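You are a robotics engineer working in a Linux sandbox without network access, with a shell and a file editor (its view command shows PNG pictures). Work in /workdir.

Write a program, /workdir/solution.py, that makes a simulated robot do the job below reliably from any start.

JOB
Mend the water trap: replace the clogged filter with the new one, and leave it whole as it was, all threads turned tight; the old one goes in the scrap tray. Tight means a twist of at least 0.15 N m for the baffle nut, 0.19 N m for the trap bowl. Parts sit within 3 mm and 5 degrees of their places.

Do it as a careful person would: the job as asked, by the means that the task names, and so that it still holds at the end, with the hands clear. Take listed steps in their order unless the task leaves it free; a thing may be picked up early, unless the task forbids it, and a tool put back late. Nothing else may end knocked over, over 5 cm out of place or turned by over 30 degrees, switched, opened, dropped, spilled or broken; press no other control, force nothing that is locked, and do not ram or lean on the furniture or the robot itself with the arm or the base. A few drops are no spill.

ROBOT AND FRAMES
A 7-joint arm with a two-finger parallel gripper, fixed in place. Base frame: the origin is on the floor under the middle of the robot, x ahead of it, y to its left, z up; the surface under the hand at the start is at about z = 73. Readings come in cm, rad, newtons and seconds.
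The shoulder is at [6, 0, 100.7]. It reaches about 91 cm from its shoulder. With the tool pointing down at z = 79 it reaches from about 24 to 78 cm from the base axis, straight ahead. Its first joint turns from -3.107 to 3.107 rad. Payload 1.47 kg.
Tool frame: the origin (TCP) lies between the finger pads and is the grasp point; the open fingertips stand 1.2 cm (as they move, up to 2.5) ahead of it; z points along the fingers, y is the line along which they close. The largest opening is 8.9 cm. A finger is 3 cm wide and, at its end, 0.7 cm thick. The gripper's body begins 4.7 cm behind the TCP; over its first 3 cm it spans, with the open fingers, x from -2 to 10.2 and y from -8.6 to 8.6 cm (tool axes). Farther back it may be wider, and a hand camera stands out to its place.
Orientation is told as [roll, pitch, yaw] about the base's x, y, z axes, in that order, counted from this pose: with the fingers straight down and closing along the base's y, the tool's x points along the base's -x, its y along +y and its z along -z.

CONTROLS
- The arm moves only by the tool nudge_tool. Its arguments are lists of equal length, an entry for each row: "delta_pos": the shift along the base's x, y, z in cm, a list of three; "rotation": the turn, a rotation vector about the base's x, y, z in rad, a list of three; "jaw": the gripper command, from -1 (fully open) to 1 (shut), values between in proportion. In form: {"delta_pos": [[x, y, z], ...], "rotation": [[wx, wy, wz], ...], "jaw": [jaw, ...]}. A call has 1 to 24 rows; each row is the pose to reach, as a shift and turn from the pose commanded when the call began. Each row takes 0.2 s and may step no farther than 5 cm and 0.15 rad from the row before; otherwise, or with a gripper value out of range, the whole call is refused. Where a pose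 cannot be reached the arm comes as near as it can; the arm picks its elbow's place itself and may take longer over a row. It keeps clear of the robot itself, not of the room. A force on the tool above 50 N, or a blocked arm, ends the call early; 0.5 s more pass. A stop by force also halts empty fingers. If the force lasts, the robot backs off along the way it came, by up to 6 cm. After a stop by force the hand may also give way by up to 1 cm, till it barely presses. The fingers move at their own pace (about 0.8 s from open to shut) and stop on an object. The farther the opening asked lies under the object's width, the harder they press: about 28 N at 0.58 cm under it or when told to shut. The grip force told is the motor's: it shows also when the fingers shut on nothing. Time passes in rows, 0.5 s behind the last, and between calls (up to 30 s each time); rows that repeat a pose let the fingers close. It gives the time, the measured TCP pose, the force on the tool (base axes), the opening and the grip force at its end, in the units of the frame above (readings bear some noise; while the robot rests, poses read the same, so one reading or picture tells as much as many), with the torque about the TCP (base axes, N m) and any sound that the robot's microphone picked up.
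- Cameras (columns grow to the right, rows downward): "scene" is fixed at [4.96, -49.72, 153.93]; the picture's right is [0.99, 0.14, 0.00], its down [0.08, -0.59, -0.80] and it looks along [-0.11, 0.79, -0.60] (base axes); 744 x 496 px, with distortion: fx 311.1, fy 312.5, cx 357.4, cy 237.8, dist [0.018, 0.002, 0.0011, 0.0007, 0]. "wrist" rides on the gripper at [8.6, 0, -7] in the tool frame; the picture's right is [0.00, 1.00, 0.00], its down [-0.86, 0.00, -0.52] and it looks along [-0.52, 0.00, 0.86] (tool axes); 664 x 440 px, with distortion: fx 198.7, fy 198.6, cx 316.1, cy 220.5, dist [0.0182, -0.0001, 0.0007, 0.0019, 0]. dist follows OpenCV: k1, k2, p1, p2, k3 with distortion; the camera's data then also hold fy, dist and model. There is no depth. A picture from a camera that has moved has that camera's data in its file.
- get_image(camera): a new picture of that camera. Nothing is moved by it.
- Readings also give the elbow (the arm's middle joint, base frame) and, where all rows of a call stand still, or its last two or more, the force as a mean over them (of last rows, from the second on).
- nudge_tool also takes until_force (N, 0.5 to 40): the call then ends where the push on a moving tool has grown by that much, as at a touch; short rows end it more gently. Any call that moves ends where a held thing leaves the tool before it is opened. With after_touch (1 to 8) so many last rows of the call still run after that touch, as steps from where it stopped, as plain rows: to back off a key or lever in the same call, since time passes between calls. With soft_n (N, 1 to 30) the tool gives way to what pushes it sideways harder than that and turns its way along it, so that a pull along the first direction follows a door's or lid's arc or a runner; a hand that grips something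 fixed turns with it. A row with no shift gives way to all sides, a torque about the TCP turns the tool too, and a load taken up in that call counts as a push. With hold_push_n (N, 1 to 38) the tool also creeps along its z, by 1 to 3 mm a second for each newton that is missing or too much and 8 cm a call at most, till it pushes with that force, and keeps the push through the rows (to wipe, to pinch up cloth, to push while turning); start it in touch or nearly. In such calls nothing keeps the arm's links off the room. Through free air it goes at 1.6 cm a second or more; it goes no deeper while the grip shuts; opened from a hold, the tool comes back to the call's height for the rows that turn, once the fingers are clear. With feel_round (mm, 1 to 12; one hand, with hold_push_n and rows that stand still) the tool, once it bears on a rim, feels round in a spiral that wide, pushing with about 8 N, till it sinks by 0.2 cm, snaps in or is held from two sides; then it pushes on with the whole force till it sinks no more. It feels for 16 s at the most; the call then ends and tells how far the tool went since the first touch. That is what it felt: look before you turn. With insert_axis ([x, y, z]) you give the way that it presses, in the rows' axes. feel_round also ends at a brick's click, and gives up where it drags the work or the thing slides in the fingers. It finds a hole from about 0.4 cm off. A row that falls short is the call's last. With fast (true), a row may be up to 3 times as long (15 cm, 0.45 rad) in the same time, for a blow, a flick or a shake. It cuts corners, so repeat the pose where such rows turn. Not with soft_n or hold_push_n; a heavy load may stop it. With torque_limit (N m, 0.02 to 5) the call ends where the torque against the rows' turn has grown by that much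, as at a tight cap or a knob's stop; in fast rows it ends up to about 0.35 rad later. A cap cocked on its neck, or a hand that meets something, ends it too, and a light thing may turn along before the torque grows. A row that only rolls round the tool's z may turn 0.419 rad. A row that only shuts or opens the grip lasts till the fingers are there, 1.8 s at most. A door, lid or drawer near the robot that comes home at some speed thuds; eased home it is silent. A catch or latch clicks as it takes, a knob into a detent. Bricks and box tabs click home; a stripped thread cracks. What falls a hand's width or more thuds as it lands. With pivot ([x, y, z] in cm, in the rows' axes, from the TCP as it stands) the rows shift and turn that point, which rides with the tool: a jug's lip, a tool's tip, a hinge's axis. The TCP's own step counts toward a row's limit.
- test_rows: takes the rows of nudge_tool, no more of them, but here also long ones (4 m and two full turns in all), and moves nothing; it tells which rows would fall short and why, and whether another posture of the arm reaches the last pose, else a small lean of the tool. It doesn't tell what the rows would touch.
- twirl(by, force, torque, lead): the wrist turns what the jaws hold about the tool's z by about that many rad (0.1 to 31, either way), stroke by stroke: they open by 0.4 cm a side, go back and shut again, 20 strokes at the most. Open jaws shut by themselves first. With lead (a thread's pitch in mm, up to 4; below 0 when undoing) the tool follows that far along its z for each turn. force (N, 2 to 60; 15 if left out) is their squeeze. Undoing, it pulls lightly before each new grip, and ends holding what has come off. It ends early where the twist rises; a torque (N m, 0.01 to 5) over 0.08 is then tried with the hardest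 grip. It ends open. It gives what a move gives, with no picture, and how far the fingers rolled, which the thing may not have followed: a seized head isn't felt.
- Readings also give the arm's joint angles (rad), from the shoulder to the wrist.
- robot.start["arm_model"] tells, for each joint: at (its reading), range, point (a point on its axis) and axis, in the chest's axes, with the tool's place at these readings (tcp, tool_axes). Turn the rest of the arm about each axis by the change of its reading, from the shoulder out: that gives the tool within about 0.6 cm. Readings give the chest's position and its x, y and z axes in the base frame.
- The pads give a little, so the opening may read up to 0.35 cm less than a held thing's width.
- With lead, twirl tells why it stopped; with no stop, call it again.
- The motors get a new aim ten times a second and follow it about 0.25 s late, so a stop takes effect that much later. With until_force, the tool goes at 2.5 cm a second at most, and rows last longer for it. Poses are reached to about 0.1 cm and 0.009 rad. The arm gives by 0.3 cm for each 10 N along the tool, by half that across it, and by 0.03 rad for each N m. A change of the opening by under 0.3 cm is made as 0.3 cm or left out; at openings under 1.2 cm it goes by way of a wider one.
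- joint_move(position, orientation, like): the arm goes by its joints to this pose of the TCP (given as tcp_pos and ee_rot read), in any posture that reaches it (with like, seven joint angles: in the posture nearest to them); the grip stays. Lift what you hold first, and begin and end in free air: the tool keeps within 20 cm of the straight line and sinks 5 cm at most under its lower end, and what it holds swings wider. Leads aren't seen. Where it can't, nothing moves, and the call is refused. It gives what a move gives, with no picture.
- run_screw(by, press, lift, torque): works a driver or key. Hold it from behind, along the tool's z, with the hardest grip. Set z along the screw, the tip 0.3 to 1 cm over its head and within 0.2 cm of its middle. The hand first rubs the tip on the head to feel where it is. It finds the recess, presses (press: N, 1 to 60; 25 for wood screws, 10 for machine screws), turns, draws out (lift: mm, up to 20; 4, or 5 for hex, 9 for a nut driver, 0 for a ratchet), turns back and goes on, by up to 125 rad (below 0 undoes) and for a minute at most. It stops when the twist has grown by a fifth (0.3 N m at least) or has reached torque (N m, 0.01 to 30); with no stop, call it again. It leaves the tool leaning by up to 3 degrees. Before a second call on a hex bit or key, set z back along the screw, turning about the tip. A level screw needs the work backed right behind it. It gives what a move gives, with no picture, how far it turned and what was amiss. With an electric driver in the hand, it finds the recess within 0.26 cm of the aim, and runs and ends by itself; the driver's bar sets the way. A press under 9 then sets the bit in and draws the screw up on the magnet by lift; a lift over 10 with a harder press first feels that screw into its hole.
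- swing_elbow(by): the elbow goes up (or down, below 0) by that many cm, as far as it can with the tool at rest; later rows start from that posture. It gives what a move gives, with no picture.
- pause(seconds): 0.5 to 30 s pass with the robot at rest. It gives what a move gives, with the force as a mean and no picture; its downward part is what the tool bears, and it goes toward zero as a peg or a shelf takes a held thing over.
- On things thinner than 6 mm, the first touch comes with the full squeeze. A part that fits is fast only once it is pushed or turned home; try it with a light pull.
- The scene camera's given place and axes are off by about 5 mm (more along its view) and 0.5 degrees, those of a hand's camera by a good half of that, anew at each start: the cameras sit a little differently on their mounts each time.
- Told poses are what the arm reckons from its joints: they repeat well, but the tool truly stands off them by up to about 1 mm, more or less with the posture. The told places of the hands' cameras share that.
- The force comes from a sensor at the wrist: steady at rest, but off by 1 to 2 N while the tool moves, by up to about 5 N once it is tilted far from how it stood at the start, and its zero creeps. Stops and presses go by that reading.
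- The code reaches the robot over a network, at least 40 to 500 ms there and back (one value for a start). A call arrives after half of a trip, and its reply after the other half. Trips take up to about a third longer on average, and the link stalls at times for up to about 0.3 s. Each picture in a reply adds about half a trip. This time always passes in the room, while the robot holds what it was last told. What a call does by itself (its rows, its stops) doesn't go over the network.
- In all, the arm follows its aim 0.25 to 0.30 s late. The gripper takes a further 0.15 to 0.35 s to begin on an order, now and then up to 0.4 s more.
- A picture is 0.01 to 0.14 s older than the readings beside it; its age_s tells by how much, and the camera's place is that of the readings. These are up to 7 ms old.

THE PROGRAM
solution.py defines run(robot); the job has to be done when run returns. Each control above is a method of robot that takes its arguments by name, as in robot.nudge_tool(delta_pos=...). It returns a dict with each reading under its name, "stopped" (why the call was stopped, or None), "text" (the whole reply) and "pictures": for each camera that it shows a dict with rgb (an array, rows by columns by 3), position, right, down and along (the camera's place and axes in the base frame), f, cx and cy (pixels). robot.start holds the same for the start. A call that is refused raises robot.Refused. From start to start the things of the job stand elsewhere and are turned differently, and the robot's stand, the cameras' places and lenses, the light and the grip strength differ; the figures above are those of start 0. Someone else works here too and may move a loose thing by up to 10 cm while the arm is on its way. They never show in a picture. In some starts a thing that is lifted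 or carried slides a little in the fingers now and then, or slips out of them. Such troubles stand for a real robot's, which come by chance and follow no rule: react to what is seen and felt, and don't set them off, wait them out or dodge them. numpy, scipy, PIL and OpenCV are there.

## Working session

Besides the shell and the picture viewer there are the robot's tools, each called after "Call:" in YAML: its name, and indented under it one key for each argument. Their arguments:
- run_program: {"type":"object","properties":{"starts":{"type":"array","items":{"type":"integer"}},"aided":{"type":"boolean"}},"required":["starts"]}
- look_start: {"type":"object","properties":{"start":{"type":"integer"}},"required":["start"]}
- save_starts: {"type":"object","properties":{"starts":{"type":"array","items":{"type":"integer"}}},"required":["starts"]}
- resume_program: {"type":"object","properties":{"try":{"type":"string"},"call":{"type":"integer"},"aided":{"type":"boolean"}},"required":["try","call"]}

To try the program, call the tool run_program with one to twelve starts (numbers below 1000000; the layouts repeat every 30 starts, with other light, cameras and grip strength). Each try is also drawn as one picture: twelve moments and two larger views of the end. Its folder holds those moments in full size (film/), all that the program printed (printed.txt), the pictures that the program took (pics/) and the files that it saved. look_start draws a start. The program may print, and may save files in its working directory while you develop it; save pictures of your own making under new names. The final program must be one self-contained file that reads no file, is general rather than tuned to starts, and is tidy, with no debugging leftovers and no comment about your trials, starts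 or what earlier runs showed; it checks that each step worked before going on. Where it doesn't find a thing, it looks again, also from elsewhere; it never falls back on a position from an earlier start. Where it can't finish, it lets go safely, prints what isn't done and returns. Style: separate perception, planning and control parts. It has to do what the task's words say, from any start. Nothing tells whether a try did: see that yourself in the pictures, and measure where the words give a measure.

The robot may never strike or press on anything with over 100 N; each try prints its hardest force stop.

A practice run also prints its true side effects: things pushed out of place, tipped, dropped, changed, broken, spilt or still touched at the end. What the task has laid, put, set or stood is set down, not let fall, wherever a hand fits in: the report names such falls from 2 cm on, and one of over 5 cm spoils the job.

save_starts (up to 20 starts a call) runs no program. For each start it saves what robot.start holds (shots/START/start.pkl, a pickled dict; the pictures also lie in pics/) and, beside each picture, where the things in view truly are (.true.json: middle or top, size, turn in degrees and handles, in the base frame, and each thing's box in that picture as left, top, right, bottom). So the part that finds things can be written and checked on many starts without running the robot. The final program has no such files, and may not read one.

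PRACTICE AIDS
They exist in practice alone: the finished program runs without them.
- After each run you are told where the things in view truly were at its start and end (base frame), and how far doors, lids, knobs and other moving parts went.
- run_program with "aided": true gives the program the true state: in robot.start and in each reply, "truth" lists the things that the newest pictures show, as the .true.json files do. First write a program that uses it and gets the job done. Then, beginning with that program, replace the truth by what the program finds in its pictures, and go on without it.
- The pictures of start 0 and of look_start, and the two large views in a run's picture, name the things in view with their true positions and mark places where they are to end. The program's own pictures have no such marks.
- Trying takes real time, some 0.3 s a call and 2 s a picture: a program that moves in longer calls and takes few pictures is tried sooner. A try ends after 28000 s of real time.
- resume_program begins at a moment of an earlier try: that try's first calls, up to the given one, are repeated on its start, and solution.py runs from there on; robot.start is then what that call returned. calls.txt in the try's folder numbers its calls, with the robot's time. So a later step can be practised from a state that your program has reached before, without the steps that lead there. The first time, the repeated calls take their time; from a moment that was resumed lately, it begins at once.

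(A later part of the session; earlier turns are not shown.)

```bash
cd /workdir; ls; wc -l src/*.py dev/*.py; cat src/a_head.py src/b_percep.py
```

```text
dev
pics
runs
sheets.py
shots
solution.py
src
src_v1
start0
tab.py
   128 src/a_head.py
   326 src/b_percep.py
   309 src/c_plan.py
   122 src/d_ctrl.py
   466 src/e_job.py
     6 dev/build.py
    18 dev/cams.py
     8 dev/cs.py
    16 dev/e1.py
    21 dev/e2.py
    20 dev/e3.py
    32 dev/e4.py
    21 dev/e5.py
    35 dev/e6.py
    18 dev/e7.py
    13 dev/e8.py
    28 dev/e9.py
    58 dev/lib.py
    11 dev/mont.py
    34 dev/off.py
   143 dev/p1.py
    15 dev/pk.py
    67 dev/spy.py
    19 dev/t1.py
    26 dev/t2.py
    10 dev/t3.py
    21 dev/t4.py
     7 dev/t5.py
    22 dev/t6.py
     5 dev/v1.py
    11 dev/v2.py
    17 dev/v3.py
    14 dev/v4.py
    14 dev/x1.py
  2081 total
"""Mend the water trap: take it apart, swap the filter, and put it together again.

Lengths are in cm, angles in rad, forces in N and twists in N m, all in the base frame.
The file has four parts: what is known of the things, perception, planning and control.
"""
from dataclasses import dataclass, field, replace
from functools import cached_property, partial

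import cv2
import numpy as np
from scipy.ndimage import distance_transform_edt
from scipy.optimize import least_squares
from scipy.spatial import cKDTree
from scipy.spatial.transform import Rotation

# ======================================================================================
# The things of the job
# ======================================================================================

TABLE = 73.0
UP = np.array([0.0, 0.0, 1.0])
QUARTER = np.pi / 2


@dataclass(frozen=True)
class Part:
    """A round part. Heights count from its foot, along its axis."""
    name: str
    profile: tuple   # (radius, height) of the circles that span its body
    rings: tuple     # (radius, height, side) of further edges; side 0 shows from both ends
    colours: tuple
    height: float
    seat: float      # height of its foot over the table when it is fitted
    grasp: float     # height of the TCP over its foot when it is held
    width: float     # what the jaws close on
    pitch: float = 0.0
    turns: float = 0.0
    twist: float = 0.0   # the twist to turn it to, with a margin over what counts as tight
    droop: float = 0.0   # how far its top points down when it lies on its side
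    ends: tuple = (1,)   # (1, -1) if it can stand on its top and looks different then
    reversible: bool = False

    @property
    def radius(self):
        return max(r for r, _ in self.profile)


GUARD = Part("bowl guard", ((2.8, 0.0), (2.8, 7.2)),
             ((2.8, 7.2, 1), (2.5, 7.2, 1), (2.8, 0.0, -1), (2.5, 0.0, -1)),
             ("blue",), height=7.2, seat=4.4, grasp=6.0, width=5.6)
BOWL = Part("trap bowl", ((2.4, 0.0), (2.4, 6.8), (2.1, 7.6), (1.4, 8.2)),
            ((2.2, 0.5, 0), (0.5, 8.25, 1), (0.5, 9.1, 1), (0.3, 9.6, 1)),
            ("glass", "grime"), height=9.6, seat=5.0, grasp=5.6, width=4.8,
            pitch=0.2, turns=3.0, twist=0.28)
NUT = Part("baffle nut", ((1.6, 0.0), (1.6, 0.25), (1.25, 1.5)), ((0.28, 1.5, 1),),
           ("black",), height=1.5, seat=9.6, grasp=2.85, width=2.4,
           pitch=0.1, turns=5.0, twist=0.25, droop=0.27, ends=(1, -1))
NEW_FILTER = Part("new filter", ((1.3, 0.0), (1.3, 3.4)),
                  ((1.3, 3.4, 1), (0.6, 3.4, 1), (1.3, 0.0, -1), (0.6, 0.0, -1)),
                  ("white", "brass"), height=3.4, seat=6.2, grasp=3.9, width=2.6, reversible=True)
OLD_FILTER = replace(NEW_FILTER, name="clogged filter", colours=("black", "glass", "grime", "rust"))

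SLOTS = 6   # in the guard's wall
# The bare trap on its cradle, as (radius, height) circles that enclose it however it is turned.
TRAP_BODY = ((6.4, 0.8), (5.2, 2.0), (5.2, 3.2), (3.8, 4.4), (2.1, 6.0), (0.6, 8.0), (0.5, 10.1))
TRAY_SIZE = (10.0, 8.0, 2.2)
TRAY_FLOOR = 0.4
LEAFLET_SIZE = (42.0, 13.5, 26.5)   # width, how far its top leans back, height


@dataclass
class Pose:
    """Where a round part is: its middle and the way from its foot to its top."""
    centre: np.ndarray
    axis: np.ndarray = field(default_factory=UP.copy)
    score: float = 0.0
    spin: float = 0.0   # of the guard: the way that one of its slots faces

    @property
    def quarters(self):
        """0 if it is upright, 1 if it lies on its side and 2 if it stands on its top."""
        return round(np.arccos(np.clip(self.axis[2], -1, 1)) / QUARTER)


def unit(vector):
    return vector / np.linalg.norm(vector, axis=-1, keepdims=True)


def heading(angle):
    return np.array([np.cos(angle), np.sin(angle), 0.0])


def direction(vector):
    return np.arctan2(vector[1], vector[0])


def wrapped(angle, period=2 * np.pi):
    return (angle + period / 2) % period - period / 2


def circles(part, pose, spec, count):
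    """Points on the part's circles (radius, height, ...), as an array [circle, point, xyz]."""
    first = unit(np.cross(pose.axis, [1.0, 0.0, 0.0] if abs(pose.axis[2]) > 0.7 else UP))
    angles = np.linspace(0, 2 * np.pi, count, endpoint=False)[:, None]
    round_ = np.cos(angles) * first + np.sin(angles) * np.cross(pose.axis, first)
    return np.array([pose.centre + (h - part.height / 2) * pose.axis + r * round_
                     for r, h, *_ in spec]).reshape(-1, count, 3)


def resting(part, xy, floor=TABLE, axis=UP):
    """The pose of a part that stands or lies on a floor."""
    depth = max(r * np.hypot(*axis[:2]) + (part.height / 2 - h) * axis[2] for r, h in part.profile)
    return Pose(np.array([xy[0], xy[1], floor + depth]), axis)


@dataclass
class Board:
    """Where a thing with straight edges stands: a point on the table and its turn."""
    xy: np.ndarray
    yaw: float
    score: float = 0.0

    def world(self, local):
        return Rotation.from_euler("z", self.yaw).apply(local) + [*self.xy, TABLE]

    def local(self, xy):
        return (xy - self.xy) @ Rotation.from_euler("z", self.yaw).as_matrix()[:2, :2]


# ======================================================================================
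# Perception
# ======================================================================================

# Middle and spread of each colour, as log(green), log(red/green) and log(blue/green), all
# less the table's own values, which takes out the light and the camera's colour cast.
COLOURS = {
    "wood": ((-0.1, 0.0, 0.0), (0.4, 0.045, 0.06)),
    "red": ((-0.6, 0.45, 0.15), (0.6, 0.17, 0.12)),
    "blue": ((-0.6, -0.35, 0.62), (0.6, 0.14, 0.16)),
    "white": ((0.15, -0.13, 0.25), (0.2, 0.05, 0.07)),
    "brass": ((-0.6, 0.15, -0.6), (0.55, 0.13, 0.3)),
    "black": ((-1.2, -0.11, 0.28), (0.55, 0.06, 0.07)),
    "glass": ((-0.6, -0.1, 0.12), (0.25, 0.05, 0.06)),
    "grime": ((-1.1, 0.02, 0.1), (0.3, 0.07, 0.1)),
    "rust": ((-1.9, 0.27, 0.2), (0.3, 0.12, 0.12)),
}
CELL = 0.5
GRID = np.stack(np.meshgrid(np.arange(18, 106, CELL), np.arange(-50, 75, CELL), indexing="ij"), -1)


def grid_at(z):
    return np.dstack([GRID, np.full(GRID.shape[:2], z)])


def distance(xy):
    """How far each cell lies from a place."""
    return np.linalg.norm(GRID - xy[:2], axis=-1)


def cell_of(xy):
    index = np.round((np.asarray(xy)[:2] - GRID[0, 0]) / CELL).astype(int)
    return tuple(np.clip(index, 0, np.array(GRID.shape[:2]) - 1))


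def mean_seen(values, least=0.35):
    """Mean over the last axis of what is in view; 0 where too little is."""
    seen = np.isfinite(values).sum(-1)
    return np.nansum(values, -1) / np.maximum(seen, least * values.shape[-1])


@dataclass
class Camera:
    """What the pictures have taught about a camera: how it sits, and how the table looks to it."""
    mount: np.ndarray = field(default_factory=lambda: np.zeros(6))
    table: np.ndarray = field(default_factory=lambda: np.array([5.0, 0.13, -0.25]))


class View:
    """A picture with its camera. What is out of view or behind the hand reads as NaN."""

    def __init__(self, picture, camera, hand=()):
        self.picture = picture
        self.mount = camera.mount
        self.told_axes = np.array([picture[key] for key in ("right", "down", "along")], float)
        rgb = cv2.GaussianBlur(picture["rgb"].astype(np.float32), (0, 0), 0.8) + 2
        hidden = np.zeros(rgb.shape[:2], np.uint8)
        for piece in hand:
            cv2.fillConvexPoly(hidden, cv2.convexHull(self.project(piece).astype(np.int32)), 1)
        rgb[hidden > 0] = np.nan

        log = np.log(rgb)
        tone = np.dstack([log[..., 1], log[..., 0] - log[..., 1], log[..., 2] - log[..., 1]])
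        table = self.read(tone, self.project(grid_at(TABLE)[16:100:2, 60:200:2])).reshape(-1, 3)
        table = table[np.isfinite(table[:, 0])]
        if len(table) > 800:
            camera.table = np.median(table[table[:, 2] <= np.percentile(table[:, 2], 70)], 0)
        tone -= np.float32(camera.table)
        fits = {name: np.exp(-0.5 * (((tone - np.float32(mid)) / np.float32(spread)) ** 2).sum(-1))
                for name, (mid, spread) in COLOURS.items()}
        total = sum(fits.values()) + 1e-3
        self.colours = {name: fit / total for name, fit in fits.items()}

        light = cv2.blur(rgb.mean(-1), (3, 3))[..., None] + 25
        du, dv = (cv2.Sobel(rgb, -1, *d, scale=1 / 8) / light for d in ((1, 0), (0, 1)))
        self.edges = np.dstack([(du * du).mean(-1), (du * dv).mean(-1), (dv * dv).mean(-1)])

    @property
    def origin(self):
        return np.array(self.picture["position"]) + self.mount[:3] @ self.told_axes

    def project(self, points):
        axes = Rotation.from_rotvec(self.mount[3:]).as_matrix() @ self.told_axes
        local = (points - self.origin) @ axes.T
        depth = np.maximum(local[..., 2], 0.25 * np.linalg.norm(local, axis=-1))
        x, y = local[..., 0] / depth, local[..., 1] / depth
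        k1, k2, p1, p2, _ = self.picture.get("dist", (0,) * 5)
        r2 = x * x + y * y
        radial = 1 + k1 * r2 + k2 * r2 * r2
        u = x * radial + 2 * p1 * x * y + p2 * (r2 + 2 * x * x)
        v = y * radial + 2 * p2 * x * y + p1 * (r2 + 2 * y * y)
        f = self.picture["f"]
        return np.stack([self.picture["cx"] + f * u,
                         self.picture["cy"] + self.picture.get("fy", f) * v], -1)

    @staticmethod
    def read(image, pixels):
        return cv2.remap(image, pixels.astype(np.float32), None, cv2.INTER_LINEAR,
                         borderValue=(np.nan,) * 4)

    def contrast(self, pixels, normals):
        """How strongly the picture changes along these normals."""
        uu, uv, vv = np.moveaxis(self.read(self.edges, pixels), -1, 0)
        nu, nv = normals.T
        return np.sqrt(np.abs(uu * nu * nu + 2 * uv * nu * nv + vv * nv * nv))

    def colour(self, names):
        return sum(self.colours[name] for name in names)

    def from_above(self, names, z):
        """How much of these colours lies over each cell of the table, at height z."""
        return self.read(self.colour(names), self.project(grid_at(z)))


def outline(view, part, pose, count=60):
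    """The part's edges as this view sees them: points, and the normals of their pictures.

    The first `count` points are the silhouette, with the normals pointing outward.
    """
    cloud = circles(part, pose, part.profile, 48).reshape(-1, 3)
    pixels = view.project(cloud).astype(np.float32)
    hull = cv2.convexHull(pixels, returnPoints=False)[:, 0]
    hull = np.append(hull, hull[0])
    run = np.append(0, np.cumsum(np.linalg.norm(np.diff(pixels[hull], axis=0), axis=1)))
    stops = np.linspace(0, run[-1], count, endpoint=False)
    loops = [np.stack([np.interp(stops, run, cloud[hull, k]) for k in range(3)], -1)]
    eye = (view.origin - pose.centre) @ pose.axis + part.height / 2
    for radius, height, side in part.rings:
        if side * (eye - height) >= 0:
            points = max(8, int(0.5 * count * radius / part.radius))
            loops.append(circles(part, pose, [(radius, height)], points)[0])
    along = np.vstack([view.project(np.roll(loop, -1, 0)) - view.project(np.roll(loop, 1, 0))
                       for loop in loops])
    return np.vstack(loops), unit(along[:, ::-1] * [1, -1] + 1e-9), count


def match(view, part, pose, shifts, sharp=False):
    """How well the picture shows the part at each of these shifts from the pose."""
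    points, normals, count = outline(view, part, pose)
    pixels = view.project(points + shifts[:, None])
    edge = mean_seen(np.sqrt(view.contrast(pixels, normals) / 0.1))
    if sharp:
        return edge
    per_cm = view.picture["f"] / np.linalg.norm(pose.centre - view.origin)
    step = normals[:count] * max(1.5, 0.4 * per_cm)
    colour = view.colour(part.colours)
    inside = view.read(colour, pixels[:, :count] - step)
    outside = view.read(colour, pixels[:, :count] + step)
    return edge * mean_seen(inside * (1 - outside))


def fit(view, part, pose, reach=1.0, ways=np.eye(3)[:2]):
    """Shift the pose along the given ways, by up to about reach, to where it fits best."""
    ticks = np.linspace(-1, 1, 9)
    steps = np.stack(np.meshgrid(*[ticks] * len(ways)), -1).reshape(-1, len(ways)) @ ways
    grain = np.linalg.norm(pose.centre - view.origin) / view.picture["f"]
    while reach > 0.3 * grain:
        shifts = steps * reach
        best = np.argmax(match(view, part, pose, shifts, sharp=reach < 2.5 * grain))
        pose = Pose(pose.centre + shifts[best], pose.axis)
        reach /= 3
    return replace(pose, score=float(match(view, part, pose, np.zeros((1, 3)))[0]))


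def edge_points(view, part, pose, reach):
    """Points of the part's outline, the normals of their pictures, and the nearest real edges."""
    points, normals, _ = outline(view, part, pose, 120)
    pixels, offsets = view.project(points), np.linspace(-reach, reach, 25)[:, None]
    strength = np.nan_to_num(view.contrast(pixels + offsets[..., None] * normals, normals))
    found = (strength.max(0) > 0.03) & (np.abs(strength.argmax(0) - 12) < 11)
    weights = strength[:, found] ** 6
    offset = (weights * offsets).sum(0) / weights.sum(0)
    return points[found] - pose.centre, normals[found], pixels[found] + offset[:, None] * normals[found]


def calibrate(views, part, pose):
    """Fit the hand camera's mount, which the views share, and the place of a standing part.

    As the views are taken at several turns of the hand, the two can be told apart.
    """
    mount = views[0].mount
    doubt = np.array([0.3, 0.3, 0.5, 0.006, 0.006, 0.006])
    for reach in (1.0, 0.3, 0.0, 0.0):
        edges = [edge_points(view, part, fit(view, part, pose, reach, np.eye(3)), 2.0) for view in views]

        def misses(x):
            mount[:] = x[2:]
            centre = np.append(x[:2], pose.centre[2])
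            return np.concatenate([((view.project(points + centre) - pixels) * normals).sum(-1) / 3
                                   for view, (points, normals, pixels) in zip(views, edges)] + [x[2:] / doubt])

        best = least_squares(misses, np.append(pose.centre[:2], mount), x_scale=[0.3, 0.3, *doubt],
                             loss="soft_l1", f_scale=0.5).x
        mount[:] = best[2:]
        pose = Pose(np.append(best[:2], pose.centre[2]))
    return replace(pose, score=min(fit(view, part, pose, 0.0).score for view in views))


def merged(views, names, z):
    """The views' mean of these colours over each cell; 0 where no view sees the cell."""
    return mean_seen(np.dstack([view.from_above(names, z) for view in views]), 1e-3)


def blobs(views, part, z, allowed, count):
    """The likeliest places for a patch of the part's colours and size at height z."""
    share = merged(views, part.colours, z).astype(np.float32)
    size = part.radius / CELL
    peak = cv2.GaussianBlur(share, (0, 0), 0.6 * size) - cv2.GaussianBlur(share, (0, 0), 1.6 * size)
    top = (peak == cv2.dilate(peak, np.ones((7, 7)))) & (peak > 0.06) & allowed
    return GRID[top][np.argsort(-peak[top])[:count]]


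def postures(part, xy, floor):
    """The ways that a part may rest at a place."""
    axes = [end * UP for end in part.ends]
    for angle in np.arange(0, np.pi * (2 if part in (BOWL, NUT) else 1), np.pi / 12):
        axes.append(np.cos(part.droop) * heading(angle) - np.sin(part.droop) * UP)
    return [resting(part, xy, floor, axis) for axis in axes]


def refine(view, part, pose, reach):
    """Fit the place of a resting part and, if it lies on its side, the way it points."""
    best = fit(view, part, pose, reach)
    for step in (0.16, 0.08, 0.04) if pose.quarters == 1 else ():
        axes = Rotation.from_euler("z", [[-step], [0.0], [step]]).apply(best.axis)
        tries = [fit(view, part, Pose(best.centre, axis), 0.3) for axis in axes]
        best = max(tries, key=lambda p: p.score + match(view, part, p, np.zeros((1, 3)), sharp=True)[0])
    return best


def slots(view, pose, height):
    """The dark streaks round the guard's near side at a height: their strength and their turn."""
    rings = circles(GUARD, pose, [(GUARD.radius, height + up) for up in (-0.25, 0.0, 0.25)], 180)
    out = unit(rings[1] - rings[1].mean(0))
    to_eye = view.origin - rings[1]
    facing = (out * unit(to_eye - np.outer(to_eye @ pose.axis, pose.axis))).sum(-1) > 0.45
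    blue = np.log(view.picture["rgb"][..., 2].astype(np.float32) + 8) + 0 * view.edges[..., 0]
    light = view.read(blue, view.project(rings)).mean(0)
    dark = np.nan_to_num(np.minimum(np.roll(light, 5), np.roll(light, -5)) - light).clip(0) * facing
    return dark.max(), np.angle(np.sum(dark ** 2 * np.exp(1j * SLOTS * direction(out.T)))) / SLOTS


def read_slots(views, pose):
    """Tell the guard's top from its foot, as its slots lie nearer the top, and read their turn."""
    top, foot = (sum(slots(view, pose, height)[0] for view in views) for height in (5.6, 1.6))
    spin = max(slots(view, pose, GUARD.height / 2) for view in views)[1]
    return replace(pose, axis=pose.axis if top >= foot else -pose.axis, spin=spin)


def identify(views, part, guesses, expected=None):
    """The pose near the guesses that best explains the views; where two show it, both have a say."""
    spot = guesses[0].centre[None, None]
    views = [view for view in views if np.isfinite(view.read(view.edges, view.project(spot))).all()]
    tries = [(fit(view, part, pose, 1.5), view) for view in views for pose in guesses]
    tries.sort(key=lambda pair: -pair[0].score)
    found = [replace(guesses[0], score=0.0)]
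    for pose, view in tries[:3] + [(expected, view) for view in views if expected]:
        pose = refine(view, part, pose, 0.6)
        others = [fit(other, part, pose, 0.6).score for other in views if other is not view]
        found.append(replace(pose, score=(pose.score + max(others, default=pose.score)) / 2))
    best = max(found, key=lambda p: p.score * (1.2 if expected and alike(p, expected) else 1.0))
    return read_slots(views, best) if part is GUARD and views else best


def alike(pose, other):
    return abs(pose.axis @ other.axis) > 0.97 and np.linalg.norm(pose.centre - other.centre) < 1.0


def search(views, part, floors):
    """The part's best pose, or None if nothing has its colours.

    floors tells for each cell how high a part would rest there, or NaN where none can be.
    """
    places = blobs(views, part, np.nanmin(floors) + 0.6 * part.height, np.isfinite(floors), 5)
    found = [identify(views, part, postures(part, xy, floors[cell_of(xy)])) for xy in places]
    return max(found, key=lambda pose: pose.score, default=None)


def best_board(layer, weight, yaws, bonus=0.0):
    """Where, and at which turn, a pattern weight(along, across) fits a map of the table best."""
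    ticks = np.arange(-26, 26.1, CELL)
    x, y = np.meshgrid(ticks, ticks, indexing="ij")
    boards = []
    for yaw in yaws:
        kernel = weight(x * np.cos(yaw) + y * np.sin(yaw), y * np.cos(yaw) - x * np.sin(yaw))
        reply = cv2.filter2D(layer, -1, kernel / kernel[kernel > 0].sum(), borderType=cv2.BORDER_CONSTANT)
        cell = np.unravel_index(np.argmax(reply + bonus), reply.shape)
        boards.append(((reply + bonus)[cell], Board(GRID[cell], yaw, reply[cell])))
    return max(boards, key=lambda pair: pair[0])[1]


def find_tray(views):
    """The red tray, with its long side along its x, or None."""
    def weight(x, y):
        out = np.maximum(np.abs(x) - TRAY_SIZE[0] / 2, np.abs(y) - TRAY_SIZE[1] / 2)
        return np.clip(-out / CELL, -1, 1) * (np.abs(out) < 1.8)

    tray = best_board(merged(views, ("red",), TABLE + 0.8 * TRAY_SIZE[2]), weight, np.arange(0, np.pi, 0.08))
    return tray if tray.score > 0.4 else None


def find_leaflet(views):
    """The middle of the leaflet's lower edge, with its x toward its back, or None."""
    def weight(x, y):
        half = LEAFLET_SIZE[0] / 2
        beside = (np.abs(y) > half + 1) & (np.abs(y) < half + 4) & (x > 0)
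        return np.clip(x / CELL, -1, 1) * (np.abs(x) < 2) * ((np.abs(y) < half) * 1.0 - beside)

    layer = merged(views, ("white",), TABLE) - merged(views, ("wood",), TABLE)
    leaflet = best_board(layer, weight, np.arange(-0.8, 0.81, 0.04), bonus=-0.025 * np.abs(GRID[..., 0] - 65))
    return leaflet if leaflet.score > 0.9 else None


def is_bare(view, xy, radius):
    """Whether all that shows of the table round a place is wood."""
    wood = view.from_above(("wood",), TABLE)[distance(xy) < radius]
    return np.count_nonzero(wood < 0.3) * CELL ** 2 < 3.0


def bare_table(views):
    """For each cell, how far the table is seen to be bare all round it."""
    wood = np.nan_to_num(np.dstack([view.from_above(("wood",), TABLE) for view in views])).max(-1)
    bare = cv2.medianBlur((wood > 0.5).astype(np.uint8), 3)
    return CELL * distance_transform_edt(np.pad(bare, 1))[1:-1, 1:-1]
```

```bash
cd /workdir; cat src/c_plan.py src/d_ctrl.py
```

```text
# ======================================================================================
# Planning
# ======================================================================================

FULL_OPENING = 8.9
TRAVEL = TABLE + 18.4    # at this height of the TCP the fingers pass over the whole trap
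STROKE = 0.75 * np.pi    # a multiple of the nut's eighth, so that the jaws meet its flats again
PAD = 1.3                # how far ahead of the TCP the fingers take a part
STEEPEST = (0.62 - QUARTER, 0.62)   # tilts at which the hand's body and camera just clear the table
FLIP = np.array([-1.0, 1.0, -1.0])


class Trouble(Exception):
    """A step did not work."""


@dataclass(frozen=True)
class Hand:
    """A pose of the tool. A positive tilt swings the fingers away from the camera's side."""
    xyz: np.ndarray
    yaw: float
    tilt: float = 0.0

    @cached_property
    def rotation(self):
        return Rotation.from_euler("xyz", [0.0, -self.tilt, self.yaw])

    def world(self, local):
        return self.rotation.apply(np.asarray(local) * FLIP) + self.xyz

    def local(self, points):
        return self.rotation.inv().apply(points - self.xyz) * FLIP

    def shifted(self, shift):
        return replace(self, xyz=self.xyz + shift)

    def at_height(self, z):
        return self.shifted((z - self.xyz[2]) * UP)

    def at_least(self, z):
        return self.at_height(max(z, self.xyz[2]))

    def toward(self, other, share):
        return Hand(self.xyz + share * (other.xyz - self.xyz), self.yaw + share * (other.yaw - self.yaw),
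                    self.tilt + share * (other.tilt - self.tilt))


def leaning(yaw, lean):
    """The axis of a part that is tilted with the hand."""
    return np.cos(lean) * UP - np.sin(lean) * heading(yaw)


@dataclass(frozen=True)
class Hold:
    """How a part sits in the jaws: its middle in the tool frame, and the tilt that has it upright."""
    part: Part
    centre: np.ndarray
    tilt: float = 0.0
    spin: float = 0.0

    def pose(self, hand):
        return Pose(hand.world(self.centre), leaning(hand.yaw, hand.tilt - self.tilt))

    def hand_for(self, centre, yaw, lean=0.0):
        hand = Hand(np.zeros(3), yaw, self.tilt + lean)
        return hand.shifted(centre - hand.world(self.centre))

    @property
    def least_lean(self):
        """The posture nearest to upright in which the part can be set down from this hold."""
        leans = (0.0, QUARTER, -QUARTER, np.pi, -np.pi)
        return next(lean for lean in leans if STEEPEST[0] - 0.03 < self.tilt + lean < STEEPEST[1] + 0.03)


def usual_hold(part, tilt=0.0, lean=0.0):
    """The hold of a hand at this tilt on a part at this lean: on its axis, toward its upper end."""
    hand = Hand(np.zeros(3), 0.0, tilt)
    along = (part.grasp - PAD - part.height / 2) * (-1 if abs(lean) > 2 else 1)
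    return Hold(part, hand.local(hand.world([0, 0, PAD]) - along * leaning(0.0, lean)), tilt - lean)


def open_for(part):
    return part.width + 1.6


def fingertip(opening):
    """How far the fingertips stand ahead of the TCP."""
    return np.interp(opening, [0, 2.6, 4.8, 5.6, 7.0, 8.9], [2.38, 2.47, 2.28, 2.16, 1.83, 1.22])


def fingers_over(hand, opening, z):
    """The pose, raised if need be to keep the fingers above a height."""
    return hand.at_least(z + fingertip(opening) * np.cos(hand.tilt) + 1.5 * abs(np.sin(hand.tilt)))


def hand_balls(opening):
    """Balls (x, y, z, radius) in the tool frame that enclose the hand."""
    half, tip = opening / 2, fingertip(opening)
    side = [(x, half + 0.35, tip - back, 0.4) for x in (-1.15, -0.4, 0.4, 1.15) for back in (0.35, 1.1)]
    side += [(x, half + 0.7, tip - back, 0.8) for x in (-0.8, 0.8) for back in (2.0, 3.0, 4.0)]
    side += [(0, half + 2.0, tip - 5.5, 1.7), (0, half / 2 + 4.6, -6.2, 1.9),
             (0, 1.2, -6.8, 2.1), (0, 3.8, -6.8, 2.1), (0, 2.5, -9.5, 3.5), (0, 1.5, -13, 4.3)]
    middle = [(0, 0, -18, 5.0), (0, 0, -24, 6.0), (9.4, 0, -8.2, 2.3), (6.5, 0, -10.5, 1.3),
              (-5, 0, -12, 2.6)]
    return np.vstack([side, np.multiply(side, [1, -1, 1, 1]), middle])


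def hand_blocks(hand, opening, hold=None):
    """The corners of the blocks that hide part of the hand camera's picture."""
    half, tip = opening / 2, fingertip(opening) + 0.2
    blocks = [[(x, y, z) for y in (-7, 7) for x, z in ((-2.2, -4.5), (2.2, -4.5), (3.5, -7))]]
    for side in (-1, 1):
        finger = ((half - 0.15, tip), (half + 1.1, tip), (half - 0.15, tip - 4), (half + 2.0, tip - 4))
        knuckle = ((half, tip - 3.6), (half + 2.4, tip - 3.6), (min(half, 1.5), -5), (half + 4.5, -5))
        blocks += [[(x, side * y, z) for x in (-1.7, 1.7) for y, z in corners]
                   for corners in (finger, knuckle)]
    if hold:
        blocks.append(hold.centre + 1.25 * (hand.local(skin(hold.part, hold.pose(hand))) - hold.centre))
    return [hand.world(block) for block in blocks]


def skin(part, pose):
    """Points all over a part."""
    radii, heights = np.transpose(part.profile + ((0.0, part.height + 1e-3),))
    levels = np.linspace(0, part.height, 9)
    return circles(part, pose, zip(np.interp(levels, heights, radii), levels), 24).reshape(-1, 3)


class Bench:
    """What is known of the table and the things on it, and where the hand can go."""

    def __init__(self, shoulder):
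        self.shoulder = shoulder
        self.trap = None     # (x, y) of its axis
        self.tray = None
        self.leaflet = None
        self.bare = np.zeros(GRID.shape[:2])
        self.poses = {}      # the parts whose place is known and that are not in the hand
        self.fitted = set()  # those of them that sit on the trap

    def seated(self, part, above=0.0):
        return resting(part, self.trap, TABLE + part.seat + above)

    def mark_fitted(self, part):
        self.poses[part] = self.seated(part)
        self.fitted.add(part)

    def forget(self, part):
        self.poses.pop(part, None)
        self.fitted.discard(part)

    def top_of_trap(self):
        return TABLE + max([TRAP_BODY[-1][1]] + [part.seat + part.height for part in self.fitted])

    def in_tray(self, xy, margin=0.0):
        return np.all(np.abs(self.tray.local(xy)) < np.array(TRAY_SIZE[:2]) / 2 - margin, axis=-1)

    def floor(self, xy):
        return TABLE + TRAY_FLOOR * self.in_tray(xy)

    def floors(self, part):
        """For each cell, how high this part would rest there; NaN where it cannot be."""
        allowed = (distance(self.shoulder) < 88) & (GRID[..., 0] > 21) & (distance(self.trap) > 4.5)
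        for other, pose in self.poses.items():
            allowed &= (distance(pose.centre) > other.radius + 0.5) | (other is part)
        if self.leaflet:
            back, along = np.moveaxis(self.leaflet.local(GRID), -1, 0)
            allowed &= (back < 0.5) | (np.abs(along) > LEAFLET_SIZE[0] / 2 - 1)
        return np.where(allowed, self.floor(GRID), np.nan)

    def free_spot(self):
        """A bare place near the trap, with room all round it for the hand."""
        others = [pose.centre for pose in self.poses.values()] + [self.trap, self.tray.xy]
        room = np.min([distance(xy) for xy in others] + [self.bare + 5], axis=0)
        out = distance(self.shoulder)
        cost = distance(self.trap) + 0.3 * out + 8 * np.maximum(14.5 - room, 0)
        cost[(out < 30) | (out > 62) | (self.bare < 4)] = np.inf
        if np.isinf(cost.min()):
            raise Trouble("there is no free place on the table")
        return GRID[np.unravel_index(np.argmin(cost), cost.shape)]

    # ---- reach and room ----

    def bearing(self, xy):
        return direction(np.subtract(xy[:2], self.shoulder[:2]))

    def yaws(self, xy):
        """The turns of the hand that the last joint allows over a place."""
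        return self.bearing(xy) - np.arange(1, 19, 0.5) * np.pi / 10

    def wrist(self, hand):
        flange = hand.world([0, 0, -24.7])
        along, out = unit(hand.xyz - flange), flange - self.shoulder
        return flange - 7.6 * unit(out - (out @ along) * along)

    def reachable(self, hand):
        return (np.linalg.norm(self.wrist(hand) - self.shoulder) < 64.3
                and np.linalg.norm((hand.xyz - self.shoulder)[:2]) > 22)

    def obstacles(self, but=None):
        """A search tree over points on everything that stands on the table, but one part."""
        ring = np.array([heading(angle) for angle in np.arange(0, 2 * np.pi, 0.1)])
        points = [[*self.trap, TABLE + height] + radius * ring for radius, height in TRAP_BODY]
        points += [skin(part, pose) for part, pose in self.poses.items() if part is not but]
        if self.tray:
            rim = ring / np.abs(ring).max(1, keepdims=True) * TRAY_SIZE / 2
            points += [self.tray.world(rim + height * UP) for height in (1.0, TRAY_SIZE[2])]
        if self.leaflet:
            width, lean, height = LEAFLET_SIZE
            points.append(self.leaflet.world([(up * lean, y, up * height) for up in np.linspace(0, 1, 30)
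                                              for y in np.arange(-width / 2 - 1, width / 2 + 1.1)]))
        return cKDTree(np.vstack(points))

    def room(self, obstacles, hands, opening, hold=None):
        """The least gap between the things and the hand, with its wrist and load, at these poses."""
        balls = hand_balls(opening)
        if hold:
            load = hands[0].local(skin(hold.part, hold.pose(hands[0])))
            balls = np.vstack([balls, np.pad(load[::3], ((0, 0), (0, 1)))])
        centres = np.array([np.vstack([hand.world(balls[:, :3]), self.wrist(hand)]) for hand in hands])
        radii = np.append(balls[:, 3], 6.5)
        gaps = obstacles.query(centres, distance_upper_bound=10)[0] - radii
        return min(gaps.min(), (centres[..., 2] - TABLE - radii)[:, radii > 1].min())

    def ease(self, obstacles, hand, opening):
        """How much room to spare the hand has in coming down to a pose; 0 if it cannot."""
        if not (self.reachable(hand) and self.reachable(hand.at_least(TRAVEL - 2))):
            return 0.0
        room = self.room(obstacles, [hand.shifted(up * UP) for up in (0, 1.5, 4, 8)], opening)
        return np.sqrt(np.clip(room, 0, 1.5))

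    def way(self, start, goal, opening, hold):
        """The corners of a clear way between two poses: up as far as needed, across, and down."""
        obstacles = self.obstacles()
        steps = 2 + int(np.linalg.norm((goal.xyz - start.xyz)[:2]) + 8 * abs(goal.yaw - start.yaw)
                        + 12 * abs(goal.tilt - start.tilt))
        for z in np.arange(min(start.xyz[2], goal.xyz[2]), TABLE + 36, 0.4):
            first, last = start.at_least(z), goal.at_least(z)
            across = [first.toward(last, share) for share in np.linspace(0, 1, steps)]
            if self.room(obstacles, across, opening, hold) > 1.6:
                return [first, last, goal]
        raise Trouble("there is no clear way across the table")

    def lookout(self, xy, z, turn=0.4):
        """A pose at about this height from which the camera has a place in full view."""
        bearing = self.bearing(xy)
        hand = Hand(np.array([xy[0], xy[1], z]), bearing - turn)
        if np.linalg.norm((hand.xyz - self.shoulder)[:2]) < 30:
            return hand.shifted(10 * heading(bearing))
        obstacles = self.obstacles()
        for _ in range(40):
            if self.reachable(hand) and self.room(obstacles, [hand], FULL_OPENING) > 2:
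                break
            hand = hand.shifted(-heading(bearing))
        return hand

    # ---- taking and setting down ----

    def aim(self, hold, pose, yaw, lean):
        """The hand's pose for a hold on a resting part, with the fingers just clear of the floor."""
        if pose.quarters == 1:
            yaw += wrapped(direction(pose.axis) - yaw, np.pi)
        hand = hold.hand_for(pose.centre, yaw, lean)
        return fingers_over(hand, hold.part.width, self.floor(pose.centre[:2]) + 0.25)

    def grasps(self, part):
        """Ways (hand, hold) to take a loose part, first those that get it most nearly upright."""
        pose, obstacles = self.poses[part], self.obstacles(but=part)
        liked = self.bearing(pose.centre) - QUARTER
        if pose.quarters == 1:
            ways = [(direction(-side * pose.axis), end * side * QUARTER)
                    for side in (1, -1) for end in ((1, -1) if part.reversible else (1,))]
            ways = [(liked - QUARTER + wrapped(yaw - liked + QUARTER), lean) for yaw, lean in ways]
        else:
            leans = (-np.pi, np.pi) if pose.quarters else (0.0,)
            ways = [(yaw, lean) for yaw in self.yaws(pose.centre) for lean in leans]
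        rated = []
        for yaw, lean in ways:
            for tilt in (*np.arange(-5, 6) / 10, *STEEPEST):
                hold = usual_hold(part, tilt, lean)
                hand = self.aim(hold, pose, yaw, lean)
                ease = self.ease(obstacles, hand, open_for(part))
                cost = 3 * abs(hold.least_lean) + 2 * abs(tilt) + 0.15 * abs(yaw - liked) - 2 * ease
                if ease:
                    rated.append((cost, hand, hold))
        return [way[1:] for way in sorted(rated, key=lambda way: way[0])]

    def placings(self, hold, xy):
        """Ways (hand, pose) to set the held part down, which leave room to take it up again."""
        part, lean, obstacles = hold.part, hold.least_lean, self.obstacles()
        again = usual_hold(part, STEEPEST[lean > 0] if lean else 0.0, lean)
        rated = []
        for yaw in self.yaws(xy):
            pose = resting(part, xy, self.floor(xy), leaning(yaw, lean))
            hands = [self.aim(each, pose, yaw, lean) for each in (hold, again)]
            ease = min(self.ease(obstacles, hand, open_for(part)) for hand in hands)
            if ease:
                rated.append((0.15 * abs(yaw - self.bearing(xy) + QUARTER) - 2 * ease, hands[0], pose))
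        return [way[1:] for way in sorted(rated, key=lambda way: way[0])]

    def above_trap(self, hold, yaw):
        """The held part just clear over the trap, and as near below that as is in reach."""
        high = hold.hand_for(resting(hold.part, self.trap, self.top_of_trap() + 1.8).centre, yaw)
        aside = high
        while not self.reachable(aside):
            aside = aside.shifted(-0.1 * heading(self.bearing(self.trap)))
        return aside, high if aside is high else high.shifted(-3.4 * UP)


# ======================================================================================
# Control
# ======================================================================================

STILL = (np.zeros(3), np.zeros(3))   # a row that neither shifts nor turns


class Arm:
    """Moves the hand, keeps its readings, and notices a blocked move or a lost part."""

    def __init__(self, robot):
        self.robot = robot
        self.camera = Camera()
        self.hand = Hand(np.zeros(3), 0.0)
        self.asked = FULL_OPENING
        self.hold = None
        self.heard = ""
        self.note(robot.start)

    def note(self, reply):
        _, pitch, yaw = reply["ee_rot"]
        yaw = self.hand.yaw + wrapped(yaw - self.hand.yaw)
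        self.hand = Hand(np.array(reply["tcp_pos"], float), yaw, -pitch)
        self.rotation = Rotation.from_euler("xyz", reply["ee_rot"])
        self.opening = reply["opening"]
        self.force = np.array(reply.get("mean force", reply["ft_force"]), float)
        self.twist = reply["moment"][2]
        self.stopped = reply["stopped"] or ""
        self.heard += "".join(line for line in reply["text"].splitlines() if line.startswith("heard"))

    def order(self, rows):
        return {"delta_pos": [np.asarray(shift, float).tolist() for shift, _ in rows],
                "rotation": [np.asarray(turn, float).tolist() for _, turn in rows],
                "jaw": [float(np.clip(1 - 2 * self.asked / FULL_OPENING, -1, 1))] * len(rows)}

    def row(self, hand, share=1.0):
        """The row that leads to a pose and takes out this share of the hand's sideways lean."""
        lean = Rotation.from_rotvec(share * (self.hand.rotation * self.rotation.inv()).as_rotvec())
        return hand.xyz - self.hand.xyz, (hand.rotation * self.hand.rotation.inv() * lean).as_rotvec()

    def can_follow(self, corners):
        """Ask the robot whether its joints allow the straight ways through these poses."""
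        legs = zip([self.hand] + corners, corners)
        rows = [self.row(start.toward(end, share)) for start, end in legs
                for share in np.linspace(0, 1, 2 + int(abs(end.yaw - start.yaw) / 0.6))[1:]]
        return "would fall short" not in self.robot.test_rows(**self.order(rows))

    def send(self, rows, **limits):
        """Run rows of (shift, turn) with the present jaw order. True if a limit ended them."""
        self.note(self.robot.nudge_tool(**self.order(rows), **limits))
        if self.hold and ("left the tool" in self.stopped or self.opening < 0.4 * self.hold.part.width):
            part, self.hold = self.hold.part, None
            raise Trouble(f"the {part.name} slipped out of the fingers")
        if "passed its limit" in self.stopped or "blocked" in self.stopped:
            raise Trouble("the hand met something")
        return bool(self.stopped)

    def move(self, goal, step=3.0, touch=None):
        """Go straight to a pose; with touch, only until so much force is met. True if it was."""
        while True:
            start = self.hand
            turn = np.hypot(goal.yaw - start.yaw, goal.tilt - start.tilt)
            count = int(max(np.linalg.norm(goal.xyz - start.xyz) / step, turn / 0.12)) + 1
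            shares = [(i + 1) / count for i in range(count)]
            if not touch:
                shares.insert(-1, 1 - 0.25 / count)
            rows = [self.row(start.toward(goal, share), share) for share in shares[:24]]
            touched = self.send(rows, **({"until_force": touch} if touch else {}))
            if touched or len(shares) <= 24:
                return touched
            if np.linalg.norm(self.hand.xyz - start.xyz) < 0.1 and abs(self.hand.yaw - start.yaw) < 0.1:
                raise Trouble("the arm does not get on")

    def settle(self, goal):
        """Go to a pose in free air, and take out what the joints fall short by."""
        for _ in range(3):
            if np.linalg.norm(goal.xyz - self.hand.xyz) < 0.06 and abs(goal.yaw - self.hand.yaw) < 0.02:
                break
            self.move(goal)
        if np.linalg.norm(goal.xyz - self.hand.xyz) > 0.4:
            raise Trouble("the hand cannot get there")

    def nudge(self, shift):
        self.send([(shift, np.zeros(3))] * 3)

    def bear(self, rise, zero):
        """Load a fixed thing a little more, up or down, giving way sideways. Gives the load."""
        self.nudge(np.clip(0.015 * (self.force - zero) * [1, 1, 0], -0.15, 0.15) + rise * UP)
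        return abs(self.force[2] - zero[2])

    def roll(self, angle, rise, step, then=None, **limits):
        """Turn about the upright and rise as a thread does; then, if asked, shift and hold still."""
        count = int(np.ceil(abs(angle) / step))
        rows = [(rise * (i + 1) / count * UP, angle * (i + 1) / count * UP) for i in range(count)]
        if then is not None:
            rows += [((rise + then) * UP, angle * UP)] * 4
        return self.send(rows, **limits)

    def jaws(self, opening):
        self.hold = None
        self.asked = opening
        self.send([STILL] * 2)

    def rest(self, seconds=0.5):
        self.note(self.robot.pause(seconds=seconds))

    def unfold(self, goal, bearing):
        """Go by the joints to a pose, in the posture that leaves the last joint its full travel."""
        like = np.array([bearing, 0.0, 0.0, 1.8, 0.0, 1.3, bearing - goal.yaw - np.pi])
        reply = self.robot.joint_move(position=goal.xyz.tolist(), orientation=[0.0, 0.0, float(goal.yaw)],
                                      like=like.tolist())
        self.hand = goal
        self.note(reply)

    def view(self, reply):
        return View(reply["pictures"]["wrist"], self.camera, hand_blocks(self.hand, self.opening, self.hold))

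    def look(self):
        return self.view(self.robot.get_image(camera="wrist"))
```

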